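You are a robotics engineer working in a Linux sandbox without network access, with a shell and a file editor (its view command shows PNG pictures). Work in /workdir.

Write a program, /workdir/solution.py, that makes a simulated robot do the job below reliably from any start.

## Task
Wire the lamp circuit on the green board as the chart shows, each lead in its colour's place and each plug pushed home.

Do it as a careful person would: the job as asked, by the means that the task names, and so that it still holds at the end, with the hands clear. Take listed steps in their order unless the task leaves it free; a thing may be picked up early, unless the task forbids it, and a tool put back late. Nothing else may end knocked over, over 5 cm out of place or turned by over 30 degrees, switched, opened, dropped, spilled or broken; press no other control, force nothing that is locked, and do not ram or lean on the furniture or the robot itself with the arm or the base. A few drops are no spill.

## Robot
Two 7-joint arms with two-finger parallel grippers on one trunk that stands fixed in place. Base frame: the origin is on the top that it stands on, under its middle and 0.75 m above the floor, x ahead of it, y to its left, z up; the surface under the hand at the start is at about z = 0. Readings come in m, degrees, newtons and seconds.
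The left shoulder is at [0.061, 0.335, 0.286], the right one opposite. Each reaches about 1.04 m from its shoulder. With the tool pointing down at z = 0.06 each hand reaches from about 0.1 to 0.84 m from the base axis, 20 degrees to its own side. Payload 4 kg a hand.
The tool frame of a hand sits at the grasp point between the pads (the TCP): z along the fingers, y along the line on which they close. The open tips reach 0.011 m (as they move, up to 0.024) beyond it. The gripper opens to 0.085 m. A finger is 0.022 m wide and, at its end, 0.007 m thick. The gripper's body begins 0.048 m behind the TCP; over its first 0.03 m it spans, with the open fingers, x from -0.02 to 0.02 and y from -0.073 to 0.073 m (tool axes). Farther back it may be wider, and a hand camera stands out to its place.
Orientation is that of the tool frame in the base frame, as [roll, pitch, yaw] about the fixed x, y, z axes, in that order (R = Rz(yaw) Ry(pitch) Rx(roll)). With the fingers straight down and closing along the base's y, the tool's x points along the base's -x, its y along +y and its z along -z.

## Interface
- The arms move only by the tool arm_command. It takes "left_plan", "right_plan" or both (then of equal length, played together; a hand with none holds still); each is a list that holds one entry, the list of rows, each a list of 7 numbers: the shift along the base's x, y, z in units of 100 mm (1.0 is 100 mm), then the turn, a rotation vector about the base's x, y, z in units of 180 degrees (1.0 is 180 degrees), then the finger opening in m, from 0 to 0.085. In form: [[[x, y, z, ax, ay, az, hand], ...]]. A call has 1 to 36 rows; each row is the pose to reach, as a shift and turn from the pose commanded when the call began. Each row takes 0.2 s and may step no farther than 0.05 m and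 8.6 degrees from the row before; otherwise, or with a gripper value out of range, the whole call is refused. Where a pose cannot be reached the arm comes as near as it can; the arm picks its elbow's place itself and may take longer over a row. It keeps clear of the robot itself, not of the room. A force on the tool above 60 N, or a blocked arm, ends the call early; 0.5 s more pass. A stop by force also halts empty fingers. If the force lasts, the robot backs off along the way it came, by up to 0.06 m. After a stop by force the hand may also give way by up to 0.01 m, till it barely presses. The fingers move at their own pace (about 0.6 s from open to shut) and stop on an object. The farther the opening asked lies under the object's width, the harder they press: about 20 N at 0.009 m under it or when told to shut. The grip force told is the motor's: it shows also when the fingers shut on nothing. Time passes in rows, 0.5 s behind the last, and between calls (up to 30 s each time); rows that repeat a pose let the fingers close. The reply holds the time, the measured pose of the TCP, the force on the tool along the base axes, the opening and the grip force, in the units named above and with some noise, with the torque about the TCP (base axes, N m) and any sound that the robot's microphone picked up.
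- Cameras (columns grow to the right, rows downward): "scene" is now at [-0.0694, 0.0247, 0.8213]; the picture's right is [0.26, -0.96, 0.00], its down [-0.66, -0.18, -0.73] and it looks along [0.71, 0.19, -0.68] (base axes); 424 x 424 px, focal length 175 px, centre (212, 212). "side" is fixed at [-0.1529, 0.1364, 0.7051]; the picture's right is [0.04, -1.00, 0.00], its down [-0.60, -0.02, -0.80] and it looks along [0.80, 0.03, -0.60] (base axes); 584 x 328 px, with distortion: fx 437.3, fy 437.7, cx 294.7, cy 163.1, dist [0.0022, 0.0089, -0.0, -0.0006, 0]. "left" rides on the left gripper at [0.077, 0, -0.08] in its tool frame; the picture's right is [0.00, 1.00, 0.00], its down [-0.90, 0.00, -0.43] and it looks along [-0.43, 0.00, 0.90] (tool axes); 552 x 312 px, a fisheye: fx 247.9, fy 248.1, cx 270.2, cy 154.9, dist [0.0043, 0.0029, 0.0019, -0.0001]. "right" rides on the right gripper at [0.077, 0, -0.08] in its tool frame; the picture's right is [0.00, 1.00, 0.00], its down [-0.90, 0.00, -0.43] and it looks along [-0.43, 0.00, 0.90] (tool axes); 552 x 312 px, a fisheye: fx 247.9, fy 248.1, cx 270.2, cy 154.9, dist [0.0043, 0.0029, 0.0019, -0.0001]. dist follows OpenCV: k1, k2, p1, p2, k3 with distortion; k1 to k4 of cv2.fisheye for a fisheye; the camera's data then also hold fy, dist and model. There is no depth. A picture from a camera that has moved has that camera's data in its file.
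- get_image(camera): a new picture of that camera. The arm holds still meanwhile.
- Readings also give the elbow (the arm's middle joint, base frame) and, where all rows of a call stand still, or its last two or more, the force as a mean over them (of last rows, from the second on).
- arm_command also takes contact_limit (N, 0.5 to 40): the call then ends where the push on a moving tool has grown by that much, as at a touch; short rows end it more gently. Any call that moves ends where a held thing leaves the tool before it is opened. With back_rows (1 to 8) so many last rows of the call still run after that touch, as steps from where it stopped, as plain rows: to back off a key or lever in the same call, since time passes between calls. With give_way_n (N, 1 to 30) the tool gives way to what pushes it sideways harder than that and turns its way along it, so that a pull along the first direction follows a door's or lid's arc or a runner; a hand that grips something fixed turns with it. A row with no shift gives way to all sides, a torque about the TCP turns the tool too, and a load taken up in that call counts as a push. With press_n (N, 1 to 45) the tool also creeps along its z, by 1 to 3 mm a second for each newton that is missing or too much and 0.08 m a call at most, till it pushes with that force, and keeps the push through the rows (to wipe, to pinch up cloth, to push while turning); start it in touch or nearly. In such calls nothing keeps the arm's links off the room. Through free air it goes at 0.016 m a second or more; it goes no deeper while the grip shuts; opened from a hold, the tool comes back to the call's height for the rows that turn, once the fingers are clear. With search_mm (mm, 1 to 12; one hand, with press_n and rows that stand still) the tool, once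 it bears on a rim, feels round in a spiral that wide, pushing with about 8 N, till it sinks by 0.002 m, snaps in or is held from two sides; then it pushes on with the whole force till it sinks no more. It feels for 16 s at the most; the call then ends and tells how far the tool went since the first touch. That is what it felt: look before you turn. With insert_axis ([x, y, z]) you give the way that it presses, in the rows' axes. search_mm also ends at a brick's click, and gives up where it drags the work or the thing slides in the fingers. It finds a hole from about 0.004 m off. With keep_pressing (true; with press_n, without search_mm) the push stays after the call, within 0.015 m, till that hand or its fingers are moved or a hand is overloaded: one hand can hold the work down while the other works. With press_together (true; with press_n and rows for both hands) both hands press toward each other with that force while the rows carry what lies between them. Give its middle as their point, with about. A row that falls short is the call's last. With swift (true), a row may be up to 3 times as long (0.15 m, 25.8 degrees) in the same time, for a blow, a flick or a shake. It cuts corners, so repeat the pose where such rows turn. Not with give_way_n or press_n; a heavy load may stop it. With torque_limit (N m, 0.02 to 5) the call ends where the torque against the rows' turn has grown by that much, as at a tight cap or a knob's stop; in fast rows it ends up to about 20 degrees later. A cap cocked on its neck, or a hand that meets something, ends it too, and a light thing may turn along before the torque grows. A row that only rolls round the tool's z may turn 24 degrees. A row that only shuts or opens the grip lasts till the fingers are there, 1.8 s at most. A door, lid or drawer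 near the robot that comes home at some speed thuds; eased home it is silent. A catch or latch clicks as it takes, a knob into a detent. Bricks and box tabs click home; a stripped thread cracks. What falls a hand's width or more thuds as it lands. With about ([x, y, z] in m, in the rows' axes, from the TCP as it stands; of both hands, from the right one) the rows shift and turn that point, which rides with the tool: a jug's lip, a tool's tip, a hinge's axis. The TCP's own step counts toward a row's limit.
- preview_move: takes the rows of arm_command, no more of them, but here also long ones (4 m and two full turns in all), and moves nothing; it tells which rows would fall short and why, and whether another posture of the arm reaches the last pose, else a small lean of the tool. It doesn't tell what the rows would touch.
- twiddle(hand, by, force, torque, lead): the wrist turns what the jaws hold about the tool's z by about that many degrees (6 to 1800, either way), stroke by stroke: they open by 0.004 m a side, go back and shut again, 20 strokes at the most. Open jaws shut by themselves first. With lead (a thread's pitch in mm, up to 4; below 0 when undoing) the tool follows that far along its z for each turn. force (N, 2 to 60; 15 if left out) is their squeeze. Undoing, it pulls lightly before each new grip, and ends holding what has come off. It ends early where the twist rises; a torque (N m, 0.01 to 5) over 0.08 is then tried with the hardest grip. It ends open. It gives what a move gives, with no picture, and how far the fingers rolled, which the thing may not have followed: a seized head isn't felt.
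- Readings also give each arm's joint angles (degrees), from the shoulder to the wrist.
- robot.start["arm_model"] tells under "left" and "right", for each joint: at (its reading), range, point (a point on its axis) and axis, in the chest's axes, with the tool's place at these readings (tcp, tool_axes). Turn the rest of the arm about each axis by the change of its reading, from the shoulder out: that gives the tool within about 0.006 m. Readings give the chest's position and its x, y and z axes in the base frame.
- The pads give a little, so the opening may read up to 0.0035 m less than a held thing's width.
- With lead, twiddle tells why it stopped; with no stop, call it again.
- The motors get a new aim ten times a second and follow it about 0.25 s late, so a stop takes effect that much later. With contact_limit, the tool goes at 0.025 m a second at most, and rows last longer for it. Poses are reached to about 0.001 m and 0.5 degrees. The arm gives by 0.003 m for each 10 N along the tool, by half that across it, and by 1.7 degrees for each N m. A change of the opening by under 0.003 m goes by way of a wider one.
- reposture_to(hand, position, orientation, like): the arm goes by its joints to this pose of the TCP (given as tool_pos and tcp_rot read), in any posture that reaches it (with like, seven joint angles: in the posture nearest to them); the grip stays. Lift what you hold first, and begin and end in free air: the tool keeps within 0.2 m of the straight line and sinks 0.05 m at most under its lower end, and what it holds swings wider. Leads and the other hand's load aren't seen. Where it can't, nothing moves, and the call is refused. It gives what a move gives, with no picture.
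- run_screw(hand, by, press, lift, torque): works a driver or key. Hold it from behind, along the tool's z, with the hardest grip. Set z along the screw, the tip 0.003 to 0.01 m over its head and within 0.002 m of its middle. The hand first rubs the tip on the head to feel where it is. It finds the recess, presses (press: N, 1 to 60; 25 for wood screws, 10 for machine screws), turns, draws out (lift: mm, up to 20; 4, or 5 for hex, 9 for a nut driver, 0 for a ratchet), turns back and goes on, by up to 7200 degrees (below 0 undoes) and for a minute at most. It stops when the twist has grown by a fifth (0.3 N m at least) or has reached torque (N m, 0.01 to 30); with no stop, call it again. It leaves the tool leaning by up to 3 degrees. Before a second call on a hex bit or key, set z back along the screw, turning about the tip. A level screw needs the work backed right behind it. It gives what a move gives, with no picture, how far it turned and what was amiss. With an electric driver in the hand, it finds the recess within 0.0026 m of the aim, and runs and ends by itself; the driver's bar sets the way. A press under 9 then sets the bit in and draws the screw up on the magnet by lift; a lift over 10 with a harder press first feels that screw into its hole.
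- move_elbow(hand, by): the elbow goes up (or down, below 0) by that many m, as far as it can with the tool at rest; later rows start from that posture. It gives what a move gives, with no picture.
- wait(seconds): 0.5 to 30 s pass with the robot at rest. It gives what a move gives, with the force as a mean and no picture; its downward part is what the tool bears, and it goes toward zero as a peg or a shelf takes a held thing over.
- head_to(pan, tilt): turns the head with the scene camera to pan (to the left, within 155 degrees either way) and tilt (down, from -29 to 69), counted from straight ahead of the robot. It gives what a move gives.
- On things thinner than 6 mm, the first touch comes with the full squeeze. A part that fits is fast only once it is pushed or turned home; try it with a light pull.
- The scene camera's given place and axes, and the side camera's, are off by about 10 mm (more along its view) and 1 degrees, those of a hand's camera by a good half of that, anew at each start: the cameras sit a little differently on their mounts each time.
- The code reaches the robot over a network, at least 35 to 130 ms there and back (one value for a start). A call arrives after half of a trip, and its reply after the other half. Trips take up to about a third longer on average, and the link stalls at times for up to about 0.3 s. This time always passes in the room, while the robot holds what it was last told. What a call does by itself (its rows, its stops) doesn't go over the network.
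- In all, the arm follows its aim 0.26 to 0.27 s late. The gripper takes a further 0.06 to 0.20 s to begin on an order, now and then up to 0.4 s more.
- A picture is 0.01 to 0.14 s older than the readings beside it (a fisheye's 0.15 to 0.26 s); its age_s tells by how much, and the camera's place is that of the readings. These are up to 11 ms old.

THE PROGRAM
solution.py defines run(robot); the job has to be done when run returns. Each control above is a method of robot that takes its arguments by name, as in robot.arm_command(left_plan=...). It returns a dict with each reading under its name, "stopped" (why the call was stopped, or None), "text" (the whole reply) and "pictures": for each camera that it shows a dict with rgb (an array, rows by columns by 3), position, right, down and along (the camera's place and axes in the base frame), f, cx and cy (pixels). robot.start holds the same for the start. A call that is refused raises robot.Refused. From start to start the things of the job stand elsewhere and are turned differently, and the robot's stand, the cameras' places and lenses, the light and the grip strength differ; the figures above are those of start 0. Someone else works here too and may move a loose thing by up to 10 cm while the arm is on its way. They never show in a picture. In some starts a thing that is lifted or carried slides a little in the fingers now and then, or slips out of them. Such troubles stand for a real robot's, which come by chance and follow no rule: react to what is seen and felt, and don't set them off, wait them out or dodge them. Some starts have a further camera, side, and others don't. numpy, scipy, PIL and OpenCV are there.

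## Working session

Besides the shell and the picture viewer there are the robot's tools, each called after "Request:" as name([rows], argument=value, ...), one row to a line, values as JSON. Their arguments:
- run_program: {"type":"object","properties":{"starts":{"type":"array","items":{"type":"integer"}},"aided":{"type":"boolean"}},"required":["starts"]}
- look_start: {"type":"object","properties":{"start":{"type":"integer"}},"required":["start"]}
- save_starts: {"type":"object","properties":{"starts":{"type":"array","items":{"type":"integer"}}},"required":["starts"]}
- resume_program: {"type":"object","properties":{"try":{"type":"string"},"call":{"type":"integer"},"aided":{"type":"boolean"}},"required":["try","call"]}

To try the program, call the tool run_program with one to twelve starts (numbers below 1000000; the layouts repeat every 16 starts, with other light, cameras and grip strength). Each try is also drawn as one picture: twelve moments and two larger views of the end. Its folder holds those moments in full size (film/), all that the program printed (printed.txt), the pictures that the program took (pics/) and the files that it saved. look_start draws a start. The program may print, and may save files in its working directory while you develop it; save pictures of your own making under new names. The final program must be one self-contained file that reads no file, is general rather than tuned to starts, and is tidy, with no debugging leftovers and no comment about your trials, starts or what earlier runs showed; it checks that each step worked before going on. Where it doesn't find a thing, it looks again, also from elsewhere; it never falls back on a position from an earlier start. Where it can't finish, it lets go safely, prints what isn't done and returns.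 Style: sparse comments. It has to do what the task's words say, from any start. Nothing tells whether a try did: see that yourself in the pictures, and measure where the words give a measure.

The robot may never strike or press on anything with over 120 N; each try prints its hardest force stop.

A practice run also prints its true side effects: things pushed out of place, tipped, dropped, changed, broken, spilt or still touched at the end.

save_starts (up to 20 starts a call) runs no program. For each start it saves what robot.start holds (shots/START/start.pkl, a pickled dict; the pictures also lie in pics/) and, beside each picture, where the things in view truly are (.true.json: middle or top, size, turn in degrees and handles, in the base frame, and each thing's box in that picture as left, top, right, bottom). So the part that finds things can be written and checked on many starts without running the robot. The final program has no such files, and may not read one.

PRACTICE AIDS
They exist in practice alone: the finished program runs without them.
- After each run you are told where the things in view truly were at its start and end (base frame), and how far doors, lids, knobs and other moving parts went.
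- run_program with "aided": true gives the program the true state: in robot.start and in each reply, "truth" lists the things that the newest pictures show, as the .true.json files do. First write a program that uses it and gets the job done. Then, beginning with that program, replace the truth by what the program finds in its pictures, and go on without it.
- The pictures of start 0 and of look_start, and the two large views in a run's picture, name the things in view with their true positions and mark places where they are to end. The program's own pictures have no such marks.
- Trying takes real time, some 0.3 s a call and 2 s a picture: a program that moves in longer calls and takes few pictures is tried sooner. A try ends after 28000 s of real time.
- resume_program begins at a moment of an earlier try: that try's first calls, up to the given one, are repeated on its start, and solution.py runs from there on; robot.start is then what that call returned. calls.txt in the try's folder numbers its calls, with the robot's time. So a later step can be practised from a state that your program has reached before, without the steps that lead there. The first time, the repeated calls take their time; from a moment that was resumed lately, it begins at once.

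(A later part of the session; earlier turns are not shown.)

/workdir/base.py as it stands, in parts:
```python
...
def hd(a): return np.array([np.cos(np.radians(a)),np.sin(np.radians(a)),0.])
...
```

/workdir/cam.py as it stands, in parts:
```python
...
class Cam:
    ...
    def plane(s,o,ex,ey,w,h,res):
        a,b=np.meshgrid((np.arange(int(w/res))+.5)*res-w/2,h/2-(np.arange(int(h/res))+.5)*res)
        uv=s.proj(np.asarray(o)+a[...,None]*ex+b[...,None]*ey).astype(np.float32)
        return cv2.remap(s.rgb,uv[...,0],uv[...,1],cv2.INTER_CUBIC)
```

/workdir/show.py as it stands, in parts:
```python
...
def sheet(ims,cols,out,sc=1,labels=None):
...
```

View /workdir/v.png

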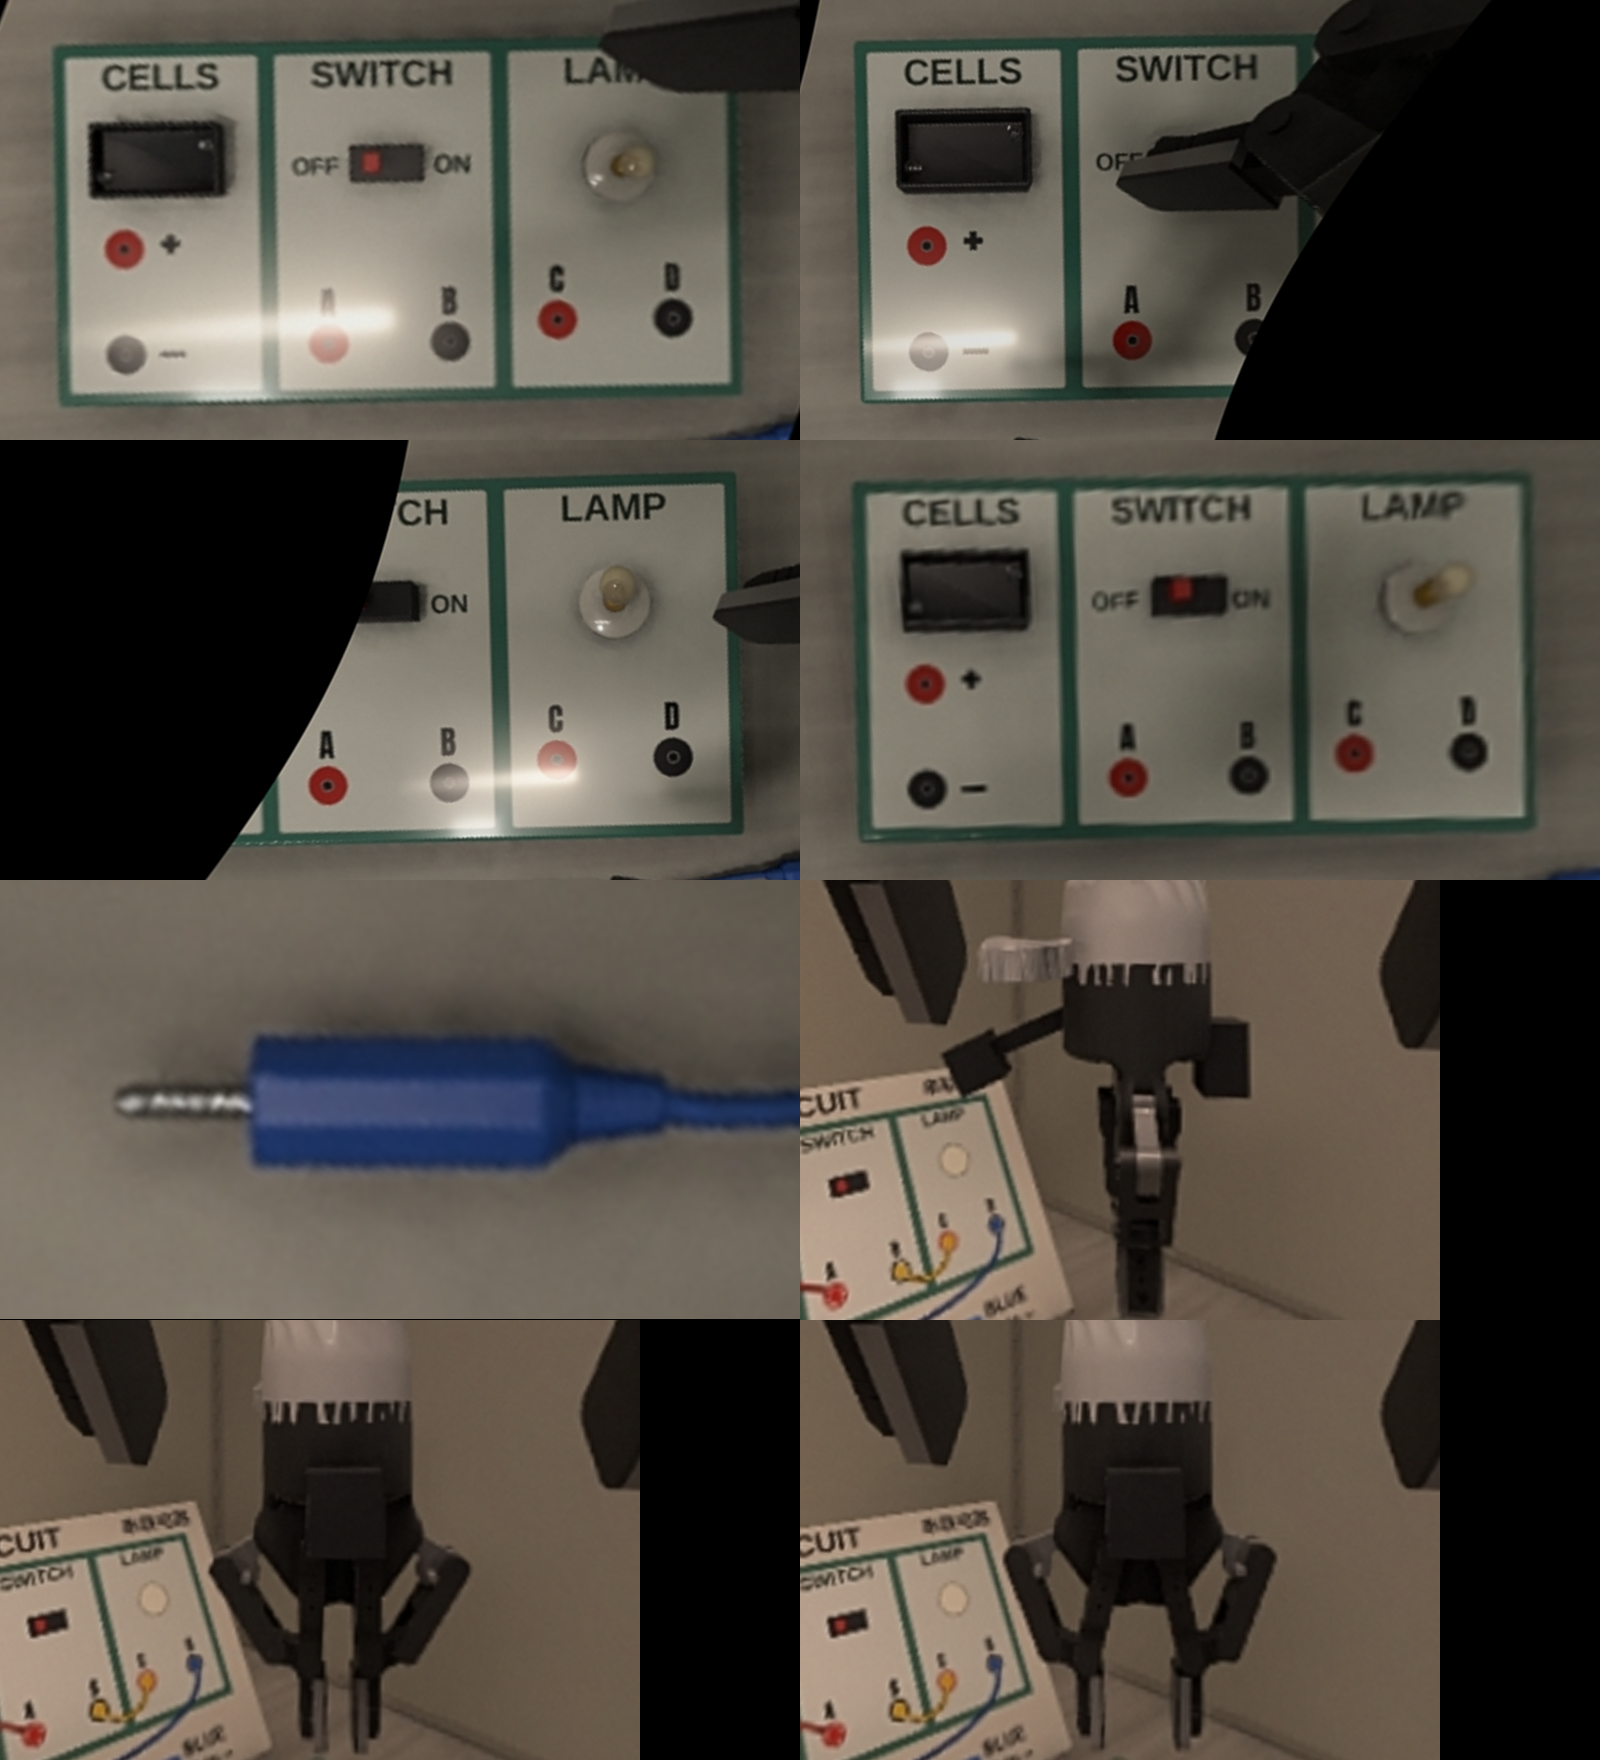

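```bash
cd /workdir; cat > tr.py <<'E'
import json,glob
def truth(s):
    T={}
    for f in glob.glob(f'/workdir/shots/{s}/pics/*.true.json'):
        for t in json.load(open(f))['things']: T[(t['name'],tuple(t['centre']))]=t
    return list(T.values())
def get(T,n): return [t for t in T if t['name']==n]
E
python3 - <<'E'
import pickle,numpy as np,cv2,sys,json,glob
sys.path.insert(0,'/workdir')
from cam import *; from base import *; from show import sheet; from tr import *
ims=[]
for s in range(16):
    d=pickle.load(open(f'/workdir/shots/{s}/start.pkl','rb')); b=get(truth(s),'circuit board')[0]
    ims.append(Cam(d['pictures']['left']).plane([*b['centre'][:2],.03],hd(b['yaw']),hd(b['yaw']+90),.38,.21,.001)[:,:,::-1].copy())
    T=truth(s); o=np.array(b['centre']); ex,ey=hd(b['yaw']),hd(b['yaw']+90)
    print(s,[(t['name'][0],round((t['centre']-o)@ex*1e3),round((t['centre']-o)@ey*1e3)) for t in sorted(T,key=lambda t:(t['name'],t['centre'])) if 'plug' in t['name'] or 'chart' in t['name']])
sheet(ims,4,'/workdir/v.png')
E
```

```text
0 [('b', -202, -168), ('b', 219, -116), ('r', -104, -272), ('r', 317, -219), ('w', -38, 261), ('y', -283, -248), ('y', 137, -192)]
1 [('b', -194, -111), ('b', 230, -119), ('r', -230, -230), ('r', 194, -251), ('w', -61, 234), ('y', -124, -190), ('y', 300, -203)]
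2 [('b', -267, -139), ('b', 157, -151), ('r', -322, -180), ('r', 95, -261), ('w', -95, 267), ('y', -281, -233), ('y', 135, -195)]
3 [('b', -206, -122), ('b', 218, -123), ('r', -331, -100), ('r', 70, -238), ('w', 79, 242), ('y', -186, -166), ('y', 234, -223)]
4 [('b', -285, -120), ('b', 138, -130), ('r', -327, -196), ('r', 95, -241), ('w', 34, 245), ('y', -277, -63), ('y', 130, -183)]
5 [('b', -222, -121), ('b', 200, -163), ('r', -188, -223), ('r', 232, -271), ('w', 71, 227), ('y', -276, -193), ('y', 136, -290)]
6 [('b', -168, -146), ('b', 256, -148), ('r', -108, -200), ('r', 316, -208), ('w', 33, 283), ('y', -249, -192), ('y', 174, -171)]
7 [('b', -300, -132), ('b', 124, -132), ('r', -181, -222), ('r', 242, -202), ('w', -134, 273), ('y', -221, -174), ('y', 202, -157)]
8 [('b', -176, -146), ('b', 239, -95), ('r', -228, -245), ('r', 195, -281), ('w', -80, 245), ('y', -274, -34), ('y', 111, -207)]
9 [('b', -242, -79), ('b', 174, -162), ('r', -307, -214), ('r', 116, -254), ('w', -103, 250), ('y', -311, -168), ('y', 112, -189)]
10 [('b', -213, -124), ('b', 211, -112), ('r', -245, -239), ('r', 179, -245), ('w', -55, 291), ('y', -210, -177), ('y', 214, -172)]
11 [('b', -138, -143), ('b', 283, -88), ('r', -103, -193), ('r', 317, -226), ('w', 50, 205), ('y', -184, -236), ('y', 236, -187)]
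12 [('b', -282, -127), ('b', 142, -126), ('r', -124, -288), ('r', 299, -263), ('w', -5, 235), ('y', -147, -232), ('y', 270, -156)]
13 [('b', -288, -122), ('b', 131, -184), ('r', -371, -152), ('r', 52, -185), ('w', 49, 271), ('y', -308, -197), ('y', 114, -227)]
14 [('b', -260, -72), ('b', 160, -122), ('r', -296, -238), ('r', 123, -298), ('w', -52, 257), ('y', -148, -139), ('y', 258, -96)]
15 [('b', -246, -68), ('b', 171, -140), ('r', -269, -191), ('r', 152, -213), ('w', 57, 222), ('y', -141, -220), ('y', 278, -168)]
```

View /workdir/v.png

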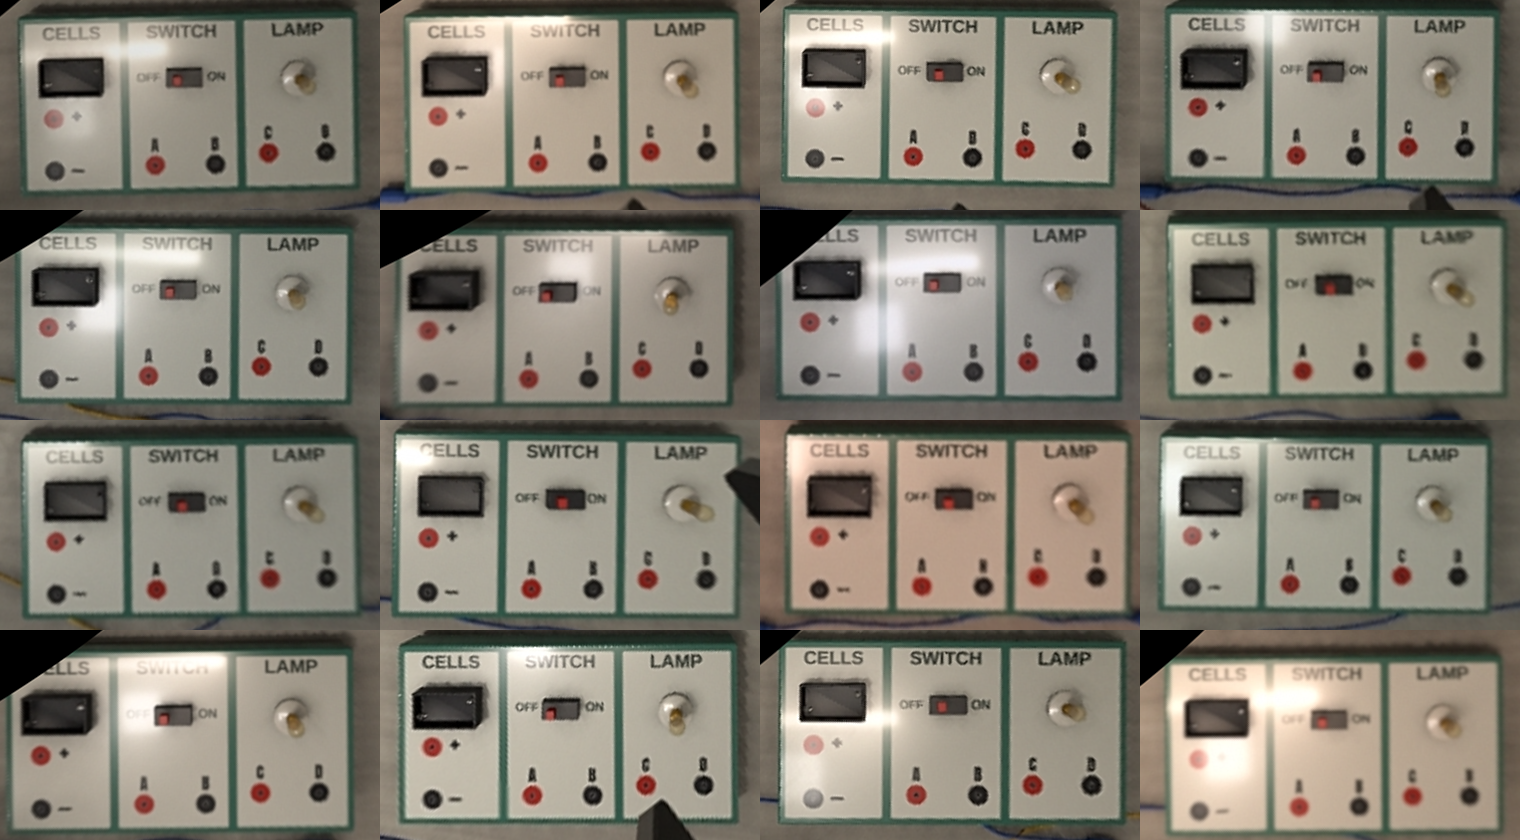

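```bash
cd /workdir; cat > base.py <<'E'
import numpy as np, cv2, pickle
from scipy.spatial.transform import Rotation as Rot
def unit(v):
    v=np.asarray(v,float); return v/np.linalg.norm(v)
def hd(a): return np.array([np.cos(np.radians(a)),np.sin(np.radians(a)),0.])
UP=np.array([0,0,1.])
CAMP=np.array([.077,0,-.08]); CAMR=np.column_stack([[0,1,0],unit([-.902,0,-.4315]),unit([-.4315,0,.902])])
def att(phi,t,r=0):
    return (Rot.from_euler('ZYX',[phi,-t,r],degrees=True)*Rot.from_euler('x',180,degrees=True)).as_matrix()
def angles(R):
    a=(Rot.from_matrix(R)*Rot.from_euler('x',180,degrees=True)).as_euler('ZYX',degrees=True); return a*[1,-1,1]
class B:
    def __init__(s,robot):
        s.r=robot; s.last=robot.start; s.g={h:min(.085,robot.start[h+'_grip_width']) for h in('left','right')}; s.log=[]
        s.a={h:np.array([180.,0,0]) for h in s.g}; s.cmd={h:s.pose(h) for h in s.g}
    def pose(s,h):
        return np.array(s.last[h+'_tool_pos']),Rot.from_euler('xyz',s.last[h+'_tcp_rot'],degrees=True).as_matrix()
    def move(s,h,p=None,a=None,g=None,step=.04,ang=7,hold=2,**kw):
        p0,R0=s.pose(h); a0=angles(R0); a0[0]+=360*round((s.a[h][0]-a0[0])/360)
        p=p0 if p is None else np.asarray(p,float); a=a0 if a is None else np.array([*a,0][:3],float)
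        if g is not None: s.g[h]=g
        n=max(1,int(np.ceil(1.15*max(np.linalg.norm(p-p0)/step,np.linalg.norm(a-a0)/ang))))
        v=np.minimum(np.minimum(np.arange(1,n+3),np.arange(n+2,0,-1)),3.); u=np.cumsum(v)/v.sum()
        P=[(p0+(p-p0)*x,att(*(a0+(a-a0)*x))) for x in u]
        while P:
            c,P=P[:22],P[22:]
            if not P: c+=[c[-1]]*hold
            rows=[[*((q-p0)*10),*(Rot.from_matrix(R@R0.T).as_rotvec()/np.pi),s.g[h]] for q,R in c]
            s.last=s.r.arm_command(**{h+'_plan':[[list(map(float,r)) for r in rows]]},**kw); p0,R0=c[-1]
            if s.last['stopped']: print('STOP',s.last['stopped']); break
        s.a[h]=a
        p1,R1=s.pose(h)
        print(h,'->',p.round(4),a.round(),'err mm',((p1-p)*1e3).round(1),'deg',round(np.degrees(Rot.from_matrix(att(*a)@R1.T).magnitude()),1),'q',s.last[h+'_joint angles'],'el',s.last[h+'_elbow'],'F',s.last[h+'_wrist_force'],'w',s.last[h+'_grip_width'],'t',s.last['time'])
        return s.last
    def pic(s,c,tag=''):
        r=s.r.get_image(camera=c); s.last={**s.last,**r}
        s.log.append((tag,c,s.last)); return r['pictures'][c]
    def save(s): pickle.dump(s.log,open('log.pkl','wb'))
    def look(s,h,target,dist,a,g=None):
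        R=att(*a); s.move(h,np.asarray(target)-R@CAMR[:,2]*dist-R@CAMP,a,g)
E
cat base.py > solution.py; cat >> solution.py <<'E'
def run(robot):
    b=B(robot)
    t=[t for t in robot.start['truth'] if t['name']=='circuit board'][0]
    bc=np.array([*t['centre'][:2],.03]); y=t['yaw']; ex=hd(y); ey=hd(y+90)
    b.move('right',[.35,-.2,.3])
    print(robot.preview_move(left_plan=[[[3,0,0,0,0,0,.08],[9,0,0,0,0,0,.08]]]))
    b.move('left',[.45,.3,.3],(135,10))
    for a,d,o in [((135,10),.3,-.03*ey),((90,25),.28,-.03*ey),((45,40),.28,-.03*ey),((0,40),.25,-.03*ey),((-45,25),.22,-.03*ey),((-45,0),.22,-.03*ey),((-90,10),.25,-.03*ey),((-135,20),.28,-.03*ey),((-135,-15),.28,-.03*ey),((-110,-30),.25,-.03*ey)]:
        b.look('left',bc+o,d,a); b.pic('left','board')
    b.move('left',bc+.1*ex-.15*ey+.25*UP,(-45,20))
    b.move('left',bc+.15*ex-.0*ey+.3*UP,(45,40))
    for a,d,o in [((180,-20),.35,-.05*ex),((270,-30),.35,-.05*ex),((290,-45),.3,-.05*ex),((200,-45),.35,-.05*ex)]:
        b.look('right',bc+o-.03*ey,d,a); b.pic('right','board')
    b.save()
E
```

```text
(no output)
```

Request:
run_program(starts=[0,7], aided=true)

```text
start 0: the program ran to its end; ended at 58 s after 33 calls; force stops 0; side effects: none; picture: runs/003_start0/film.png
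truly, at the start (base frame, m): red lead middle [0.683, 0.279, 0.003]; red plug middle [0.545, 0.118, 0.006], turned -76.0 degrees; red plug middle [0.822, 0.439, 0.006], turned -79.0 degrees; yellow lead middle [0.533, 0.177, 0.003]; yellow plug middle [0.396, 0.016, 0.006], turned -100.0 degrees; yellow plug middle [0.67, 0.339, 0.006], turned -106.0 degrees; blue lead middle [0.541, 0.29, 0.003]; blue plug middle [0.402, 0.13, 0.006], turned -126.0 degrees; blue plug middle [0.68, 0.45, 0.006], turned -64.0 degrees; slide switch middle [0.412, 0.403, 0.044], slid to 0.0 (shut 0.0, open 0.014); wiring chart middle [0.237, 0.558, 0.133], turned 43.0 degrees; circuit board middle [0.44, 0.39, 0.033], turned 42.0 degrees
truly, at the end (base frame, m): red lead middle [0.683, 0.279, 0.003]; red plug middle [0.545, 0.118, 0.006], turned -76.0 degrees; red plug middle [0.822, 0.439, 0.006], turned -79.0 degrees; yellow lead middle [0.533, 0.177, 0.003]; yellow plug middle [0.396, 0.016, 0.006], turned -100.0 degrees; yellow plug middle [0.67, 0.339, 0.006], turned -106.0 degrees; blue lead middle [0.541, 0.29, 0.003]; blue plug middle [0.402, 0.13, 0.006], turned -126.0 degrees; blue plug middle [0.68, 0.45, 0.006], turned -64.0 degrees; slide switch middle [0.412, 0.403, 0.044], slid to 0.0 (shut 0.0, open 0.014); circuit board middle [0.44, 0.39, 0.033], turned 42.0 degrees; wiring chart middle [0.237, 0.558, 0.133], turned 43.0 degrees
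truly, parts that move: slide switch slides from 0 (shut) to 14 (open) mm: 0 at the start, 0 to 0 on the way, 0 at the end
t -> [0.3902 0.3677 0.1613] [ 0. 40.  0.] err mm [ 11.  -39.8  20.7] deg 32.3 q [32.9, 9.0, 1.3, 145.0, 81.9, 35.5, -137.6] el [0.1194, 0.2965, 0.7058] F [-0.1, -0.2, -0.3] w 0.0853 t 15.9
left -> [0.4362 0.3916 0.1449] [-45.  25.   0.] err mm [-31.7 -59.9  34.7] deg 72.5 q [-35.5, 33.9, -86.0, 145.1, 87.6, 70.0, -137.9] el [0.2413, 0.4708, 0.6378] F [-0.5, 0.7, 0.9] w 0.0853 t 20.0
left -> [0.4728 0.355  0.1485] [-45.   0.   0.] err mm [1.  0.5 0.1] deg 0.2 q [-48.1, 65.2, -93.7, 104.9, 65.2, 87.1, -12.2] el [0.3057, 0.6196, 0.4711] F [-0.1, 0.4, -0.2] w 0.0853 t 24.2
left -> [0.4601 0.3626 0.1787] [-90.  10.   0.] err mm [-0.3 -0.6  0.1] deg 0.1 q [-54.3, 73.8, -107.8, 103.7, 63.8, 94.6, 34.8] el [0.2859, 0.6636, 0.4085] F [-1.0, 1.5, 0.1] w 0.0853 t 27.3
left -> [0.4727 0.3803 0.2072] [-135.   20.    0.] err mm [0.2 0.3 0.5] deg 0.2 q [-50.4, 69.6, -98.3, 83.6, 50.2, 102.2, 94.6] el [0.2967, 0.6421, 0.4365] F [-0.4, -0.7, -0.1] w 0.0853 t 30.3
left -> [0.3986 0.3062 0.1854] [-135.  -15.    0.] err mm [-0.3  0.1 -0.9] deg 0.2 q [-42.0, 48.4, -96.9, 123.2, 63.4, 81.6, 54.5] el [0.2795, 0.5466, 0.5691] F [0.9, 0.6, -0.8] w 0.0853 t 33.0
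left -> [0.426  0.2742 0.1406] [-110.  -30.    0.] err mm [-0.1  0.3  0.7] deg 0.1 q [-11.3, 48.7, -70.2, 116.0, 66.9, 86.9, 19.3] el [0.3644, 0.4011, 0.5697] F [-0.1, 0.4, 0.0] w 0.0853 t 35.4
left -> [0.6147 0.3454 0.28  ] [-45.  20.   0.] err mm [-0.8 -0.  -0.8] deg 0.3 q [-48.0, 50.1, -81.8, 78.9, 43.2, 71.8, 17.9] el [0.2635, 0.5744, 0.559] F [-0.8, -0.6, -1.0] w 0.0853 t 39.7
left -> [0.5515 0.4904 0.33  ] [45. 40.  0.] err mm [ 0.6 -0.4  0.6] deg 0.3 q [-44.8, 15.5, -51.8, 104.5, 57.2, 50.9, -80.4] el [0.1306, 0.4092, 0.6932] F [-0.2, -0.1, 0.8] w 0.0853 t 44.3
right -> [0.2727 0.3342 0.2262] [180. -20.   0.] err mm [  2.7 -18.    2.8] deg 0.7 q [78.4, 55.1, -5.7, 36.3, 23.9, 86.5, 97.2] el [0.1392, 0.0067, 0.5267] F [-0.2, 0.1, -0.3] w 0.0853 t 48.3
right -> [0.4229 0.1523 0.1971] [270. -30.   0.] err mm [0.6 0.8 0.2] deg 0.3 q [4.1, 69.8, -94.0, 89.0, 72.1, 64.1, 175.0] el [0.4532, -0.3136, 0.4366] F [-0.2, -0.1, -0.9] w 0.0853 t 52.8
right -> [0.4817 0.1727 0.1277] [290. -45.   0.] err mm [-51.6 -17.5  60.7] deg 21.6 q [7.2, 85.8, -113.1, 88.6, 88.3, 81.4, 175.5] el [0.4769, -0.2903, 0.3241] F [-0.4, -0.4, 0.1] w 0.0853 t 53.9
right -> [0.2171 0.2593 0.1443] [200. -45.   0.] err mm [0.1 0.6 1.6] deg 0.3 q [60.6, 70.6, -75.5, 88.7, 106.5, 103.2, 55.2] el [0.2662, 0.0094, 0.4327] F [-0.3, 0.3, -0.2] w 0.0853 t 58.0

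start 7: the program ran to its end; ended at 54 s after 33 calls; force stops 0; side effects: none; picture: runs/003_start7/film.png
truly, at the start (base frame, m): red lead middle [0.704, 0.313, 0.003]; red plug middle [0.556, 0.162, 0.006], turned -79.0 degrees; red plug middle [0.852, 0.465, 0.006], turned -83.0 degrees; yellow lead middle [0.643, 0.32, 0.003]; yellow plug middle [0.494, 0.17, 0.006], turned -104.0 degrees; yellow plug middle [0.792, 0.471, 0.006], turned -110.0 degrees; blue lead middle [0.563, 0.292, 0.003]; blue plug middle [0.408, 0.147, 0.006], turned -132.0 degrees; blue plug middle [0.718, 0.436, 0.006], turned -70.0 degrees; wiring chart middle [0.253, 0.556, 0.133], turned 48.0 degrees; slide switch middle [0.509, 0.46, 0.044], slid to 0.0 (shut 0.0, open 0.014); circuit board middle [0.537, 0.448, 0.033], turned 43.0 degrees
truly, at the end (base frame, m): red lead middle [0.704, 0.313, 0.003]; red plug middle [0.556, 0.162, 0.006], turned -79.0 degrees; red plug middle [0.852, 0.465, 0.006], turned -83.0 degrees; yellow lead middle [0.643, 0.32, 0.003]; yellow plug middle [0.494, 0.17, 0.006], turned -104.0 degrees; yellow plug middle [0.792, 0.471, 0.006], turned -110.0 degrees; blue lead middle [0.563, 0.292, 0.003]; blue plug middle [0.408, 0.147, 0.006], turned -132.0 degrees; blue plug middle [0.718, 0.436, 0.006], turned -70.0 degrees; slide switch middle [0.509, 0.46, 0.044], slid to 0.0 (shut 0.0, open 0.014); circuit board middle [0.537, 0.448, 0.033], turned 43.0 degrees
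truly, parts that move: slide switch slides from 0 (shut) to 14 (open) mm: 0 at the start, 0 to 0 on the way, 0 at the end
13] [ 0. 40.  0.] err mm [-0.4 -0.2  0.2] deg 0.4 q [-56.2, 23.1, -41.8, 138.9, 176.3, 14.8, -153.8] el [0.1437, 0.4696, 0.6726] F [-0.2, 0.3, -1.4] w 0.0854 t 18.9
left -> [0.5336 0.45   0.1449] [-45.  25.   0.] err mm [ 0.7  0.7 -0.5] deg 0.4 q [-53.4, 36.3, -36.7, 103.3, 176.5, -36.9, -108.3] el [0.2007, 0.5322, 0.6284] F [0.1, 0.3, -0.1] w 0.0854 t 22.1
left -> [0.5701 0.4134 0.1485] [-45.   0.   0.] err mm [-1.5 -0.7  1.1] deg 0.2 q [-5.5, 36.1, 6.5, 86.0, 175.2, -58.1, -121.6] el [0.3091, 0.3571, 0.6246] F [0.4, 0.3, 0.0] w 0.0854 t 24.6
left -> [0.5575 0.4209 0.1787] [-90.  10.   0.] err mm [ 0.2 -0.1 -0.1] deg 0.2 q [-7.3, 35.1, 15.0, 83.7, 160.3, -66.9, -61.6] el [0.2981, 0.3659, 0.6301] F [-0.1, -0.3, 0.6] w 0.0854 t 27.8
left -> [0.5701 0.4387 0.2072] [-135.   20.    0.] err mm [ 0.9  0.8 -0.8] deg 0.2 q [-10.4, 47.5, 16.6, 56.9, 160.8, -95.9, -20.2] el [0.3659, 0.3941, 0.5731] F [-0.1, 0.4, -0.1] w 0.0854 t 31.0
left -> [0.4959 0.3645 0.1854] [-135.  -15.    0.] err mm [-0.  -1.4  0. ] deg 0.1 q [36.6, 22.6, 44.4, 111.5, 170.9, -40.8, -34.6] el [0.1991, 0.2386, 0.6722] F [0.1, 0.0, -0.4] w 0.0854 t 33.7
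left -> [0.5234 0.3326 0.1406] [-110.  -30.    0.] err mm [0.2 0.4 0.5] deg 0.1 q [60.7, 49.4, 69.2, 107.2, 155.7, -43.1, -57.8] el [0.2269, 0.0555, 0.5534] F [0.2, -0.4, 0.4] w 0.0854 t 36.3
left -> [0.7124 0.4065 0.28  ] [-45.  20.   0.] err mm [-0.8  0.5  0.5] deg 0.3 q [7.2, 49.6, 59.0, 53.6, 119.7, -90.7, -99.2] el [0.3816, 0.3001, 0.5543] F [0.0, 0.4, 0.0] w 0.0854 t 40.7
left -> [0.6467 0.5503 0.33  ] [45. 40.  0.] err mm [ 0.1 -0.1 -1.4] deg 0.4 q [36.0, 50.1, 94.9, 90.3, 119.8, -54.6, -164.5] el [0.3309, 0.1467, 0.5478] F [-0.1, 0.4, -0.1] w 0.0854 t 45.3
right -> [0.3707 0.392  0.2262] [180. -20.   0.] err mm [ -11.2 -339.9   42.1] deg 11.4 q [53.5, 22.6, -4.1, 86.1, 9.6, 66.9, 119.5] el [0.159, -0.2045, 0.6742] F [-0.4, -0.2, -1.2] w 0.0851 t 47.8
right -> [0.5209 0.21   0.1971] [270. -30.   0.] err mm [-142.5 -138.6   61.2] deg 80.7 q [22.2, 36.0, -58.6, 84.2, 41.9, 73.8, 105.6] el [0.2871, -0.2451, 0.6302] F [-0.1, 0.2, 0.5] w 0.0851 t 51.3
right -> [0.5797 0.2304 0.1277] [290. -45.   0.] err mm [-199.8 -158.3  129.7] deg 101.9 q [21.9, 36.0, -58.8, 84.8, 42.3, 73.0, 106.2] el [0.2869, -0.2477, 0.6275] F [0.5, 0.2, 0.3] w 0.0851 t 52.5
right -> [0.3151 0.317  0.1443] [200. -45.   0.] err mm [  64.8 -244.9  113.1] deg 34.4 q [21.9, 35.9, -58.8, 84.8, 42.3, 73.0, 106.2] el [0.2869, -0.2477, 0.6275] F [0.3, -1.0, -0.4] w 0.0851 t 53.4
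```

```bash
cd /workdir; head -12 runs/003_start0/printed.txt | cut -c1-700; python3 - <<'E'
import pickle,numpy as np,cv2,sys,json,glob
sys.path.insert(0,'/workdir')
from cam import *; from base import *; from show import sheet
for s in (0,7):
  L=pickle.load(open(f'/workdir/runs/003_start{s}/log.pkl','rb'))
  for t,h,d in L:
    c=Cam(d['pictures'][h]); R=Rot.from_euler('xyz',d[h+'_tcp_rot'],degrees=True).as_matrix()
    print(s,h,((c.p-d[h+'_tool_pos'])@R*1e3).round(1),((c.p-d[h+'_tool_pos']-R@[.0768,0,-.0803])*1e3).round(1),np.degrees(Rot.from_matrix(CAMR.T@R.T@c.R).as_rotvec()).round(2))
print(L[11][2]['text']); print([ (k) for k in L[11][2]])
E
```

```text
right -> [ 0.35 -0.2   0.3 ] [180.  -0.   0.] err mm [-1.   0.1 -0.1] deg 0.0 q [24.7, 2.4, 0.8, 105.5, -0.1, 72.1, 156.1] el [0.0778, -0.3272, 0.7048] F [0.6, 0.0, -0.3] w 0.0853 t 2.8
{'stopped': None, 'text': 'left hand would fall short: row 1, 2 (row 1: joint 6 at its end (1 is at the shoulder); short by 0.025 m and 0.0 degrees; no clear posture reaches the last pose from here)', 'left hand would fall short': 'row 1, 2 (row 1: joint 6 at its end (1 is at the shoulder); short by 0.025 m and 0.0 degrees; no clear posture reaches the last pose from here)', 'truth': [{'name': 'red lead', 'centre': [0.683, 0.279, 0.003], 'corners': [[0.562, 0.137, 0.006], [0.805, 0.42, 0.006], [0.805, 0.42, 0.006], [0.562, 0.137, 0.006]], 'top_z': 0.006}, {'name': 'red plug', 'centre': [0.545, 0.118, 0.006], 'size': [0.013, 0.013, 0.054], 'yaw': -76.0, 'tilt': 90, 'foot_top_z': [0.0, 0.013]}
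left -> [0.45 0.3  0.3 ] [135.  10.   0.] err mm [-0.5  0.3 -1.6] deg 0.2 q [24.7, 18.3, 22.0, 87.9, -0.1, 82.6, -138.5] el [0.1846, 0.2786, 0.6821] F [-0.4, 0.6, 0.2] w 0.0853 t 5.8
left -> [0.4469 0.3808 0.2268] [135.  10.   0.] err mm [-0.1 -0.4  0.6] deg 0.3 q [15.7, 21.1, 24.0, 98.2, -0.5, 68.5, -127.1] el [0.2132, 0.2932, 0.6783] F [-0.3, -0.2, 0.2] w 0.0853 t 8.1
left -> [0.4601 0.3345 0.2049] [90. 25.  0.] err mm [0.4 0.8 1. ] deg 0.2 q [29.3, 23.5, 16.8, 103.3, 19.9, 61.7, -114.2] el [0.2108, 0.2549, 0.6725] F [0.2, 0.0, 0.7] w 0.0853 t 11.1
left -> [0.4054 0.313  0.1904] [45. 40.  0.] err mm [ 0.1 -0.2  0.5] deg 0.2 q [49.4, 12.8, 14.0, 135.9, 61.0, 42.6, -131.2] el [0.1278, 0.2557, 0.6976] F [0.5, 0.0, -0.3] w 0.0853 t 14.2
left -> [0.3902 0.3677 0.1613] [ 0. 40.  0.] err mm [ 11.  -39.8  20.7] deg 32.3 q [32.9, 9.0, 1.3, 145.0, 81.9, 35.5, -137.6] el [0.1194, 0.2965, 0.7058] F [-0.1, -0.2, -0.3] w 0.0853 t 15.9
left -> [0.4362 0.3916 0.1449] [-45.  25.   0.] err mm [-31.7 -59.9  34.7] deg 72.5 q [-35.5, 33.9, -86.0, 145.1, 87.6, 70.0, -137.9] el [0.2413, 0.4708, 0.6378] F [-0.5, 0.7, 0.9] w 0.0853 t 20.0
left -> [0.4728 0.355  0.1485] [-45.   0.   0.] err mm [1.  0.5 0.1] deg 0.2 q [-48.1, 65.2, -93.7, 104.9, 65.2, 87.1, -12.2] el [0.3057, 0.6196, 0.4711] F [-0.1, 0.4, -0.2] w 0.0853 t 24.2
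left -> [0.4601 0.3626 0.1787] [-90.  10.   0.] err mm [-0.3 -0.6  0.1] deg 0.1 q [-54.3, 73.8, -107.8, 103.7, 63.8, 94.6, 34.8] el [0.2859, 0.6636, 0.4085] F [-1.0, 1.5, 0.1] w 0.0853 t 27.3
left -> [0.4727 0.3803 0.2072] [-135.   20.    0.] err mm [0.2 0.3 0.5] deg 0.2 q [-50.4, 69.6, -98.3, 83.6, 50.2, 102.2, 94.6] el [0.2967, 0.6421, 0.4365] F [-0.4, -0.7, -0.1] w 0.0853 t 30.3
left -> [0.3986 0.3062 0.1854] [-135.  -15.    0.] err mm [-0.3  0.1 -0.9] deg 0.2 q [-42.0, 48.4, -96.9, 123.2, 63.4, 81.6, 54.5] el [0.2795, 0.5466, 0.5691] F [0.9, 0.6, -0.8] w 0.0853 t 33.0
0 left [ 77.6   0.2 -80.4] [-0.4  0.7  0.2] [0.03 0.01 0.06]
0 left [ 77.4  -0.4 -80.1] [-0.4  0.7  0.1] [ 0.08  0.09 -0.  ]
0 left [ 77.1  -0.4 -80.6] [-0.3  0.3  0.4] [ 0.17  0.04 -0.02]
0 left [ 77.2  -0.5 -80.4] [-0.1  0.5  0.3] [0.09 0.13 0.06]
0 left [ 77.8  -0.4 -80.4] [0.5 0.7 0.7] [ 0.14  0.09 -0.05]
0 left [ 76.4   0.3 -80.5] [-0.5  0.1  0.2] [ 0.19 -0.09 -0.02]
0 left [ 76.6   0.5 -80.8] [-0.5  0.3  0.5] [ 0.15 -0.09 -0.01]
0 left [ 76.9   0.6 -80.3] [-0.5  0.3  0. ] [ 0.07 -0.1   0.  ]
0 left [ 76.8   0.9 -80.6] [-0.7  0.6  0.3] [ 0.03 -0.08 -0.04]
0 left [ 76.6   0.5 -80.3] [-0.4  0.4  0.2] [ 0.08 -0.05 -0.03]
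0 right [ 76.2   0.  -79.4] [ 0.8  0.  -0.6] [ 0.05 -0.02 -0.05]
0 right [ 76.9  -1.  -80.1] [ 1.   0.1 -0.2] [ 0.07 -0.1  -0.05]
0 right [ 77.3  -1.2 -79.7] [ 1.2 -0.  -0.8] [ 0.11 -0.12 -0.01]
0 right [ 76.2  -0.3 -79.3] [ 1.2  0.1 -0.3] [ 0.05 -0.05 -0.06]
7 left [ 76.3   0.4 -80.9] [ 0.7 -0.1  0.5] [ 0.11 -0.05 -0.03]
7 left [ 77.    0.6 -80.5] [0.6 0.1 0.3] [ 0.07 -0.08 -0.1 ]
7 left [ 77.6   0.5 -80.3] [0.8 0.1 0.5] [-0.01  0.01 -0.03]
7 left [ 77.6   0.2 -79.9] [ 0.9 -0.2  0.2] [-0.   -0.01 -0.07]
7 left [ 77.4  -0.1 -80.3] [ 0.5 -0.4  0.2] [ 0.09  0.01 -0.08]
7 left [ 77.6  -0.1 -80.4] [ 0.6 -0.5  0.1] [0.08 0.03 0.01]
7 left [ 77.   -0.5 -80.2] [ 0.5 -0.2 -0. ] [ 0.06  0.04 -0.09]
7 left [ 77.1  -0.6 -80.4] [ 0.2 -0.6  0.2] [ 0.06  0.02 -0.04]
7 left [ 76.9  -0.5 -80.5] [ 0.3 -0.4  0.1] [ 0.14  0.01 -0.01]
7 left [ 76.8  -0.5 -80.6] [ 0.4 -0.3  0.2] [ 0.17 -0.    0.  ]
7 right [ 78.1  -0.1 -79.9] [-1.3 -0.1 -0.6] [ 0.04  0.08 -0.06]
7 right [ 77.7   0.  -80.4] [-0.8 -0.1 -0.1] [ 0.13 -0.06 -0.  ]
7 right [ 77.8   0.2 -80.2] [-0.9  0.  -0.3] [ 0.14 -0.02 -0.04]
7 right [ 77.8   0.2 -80.2] [-0.9  0.  -0.3] [ 0.14 -0.02 -0.03]
taken
['stopped', 'text', 'time', 'left_tool_pos', 'left_tcp_rot', 'left_wrist_force', 'left_torque', 'left_grip_width', 'left_finger_force', 'left_joint angles', 'left_elbow', 'right_tool_pos', 'right_tcp_rot', 'right_wrist_force', 'right_torque', 'right_grip_width', 'right_finger_force', 'right_joint angles', 'right_elbow', 'right hand out of reach, approached as far as the arm can', "right joints allow a turn about the tool's z of", 'chest position', 'chest axes', 'head pan, tilt', 'truth', 'pictures', 'taken']
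```

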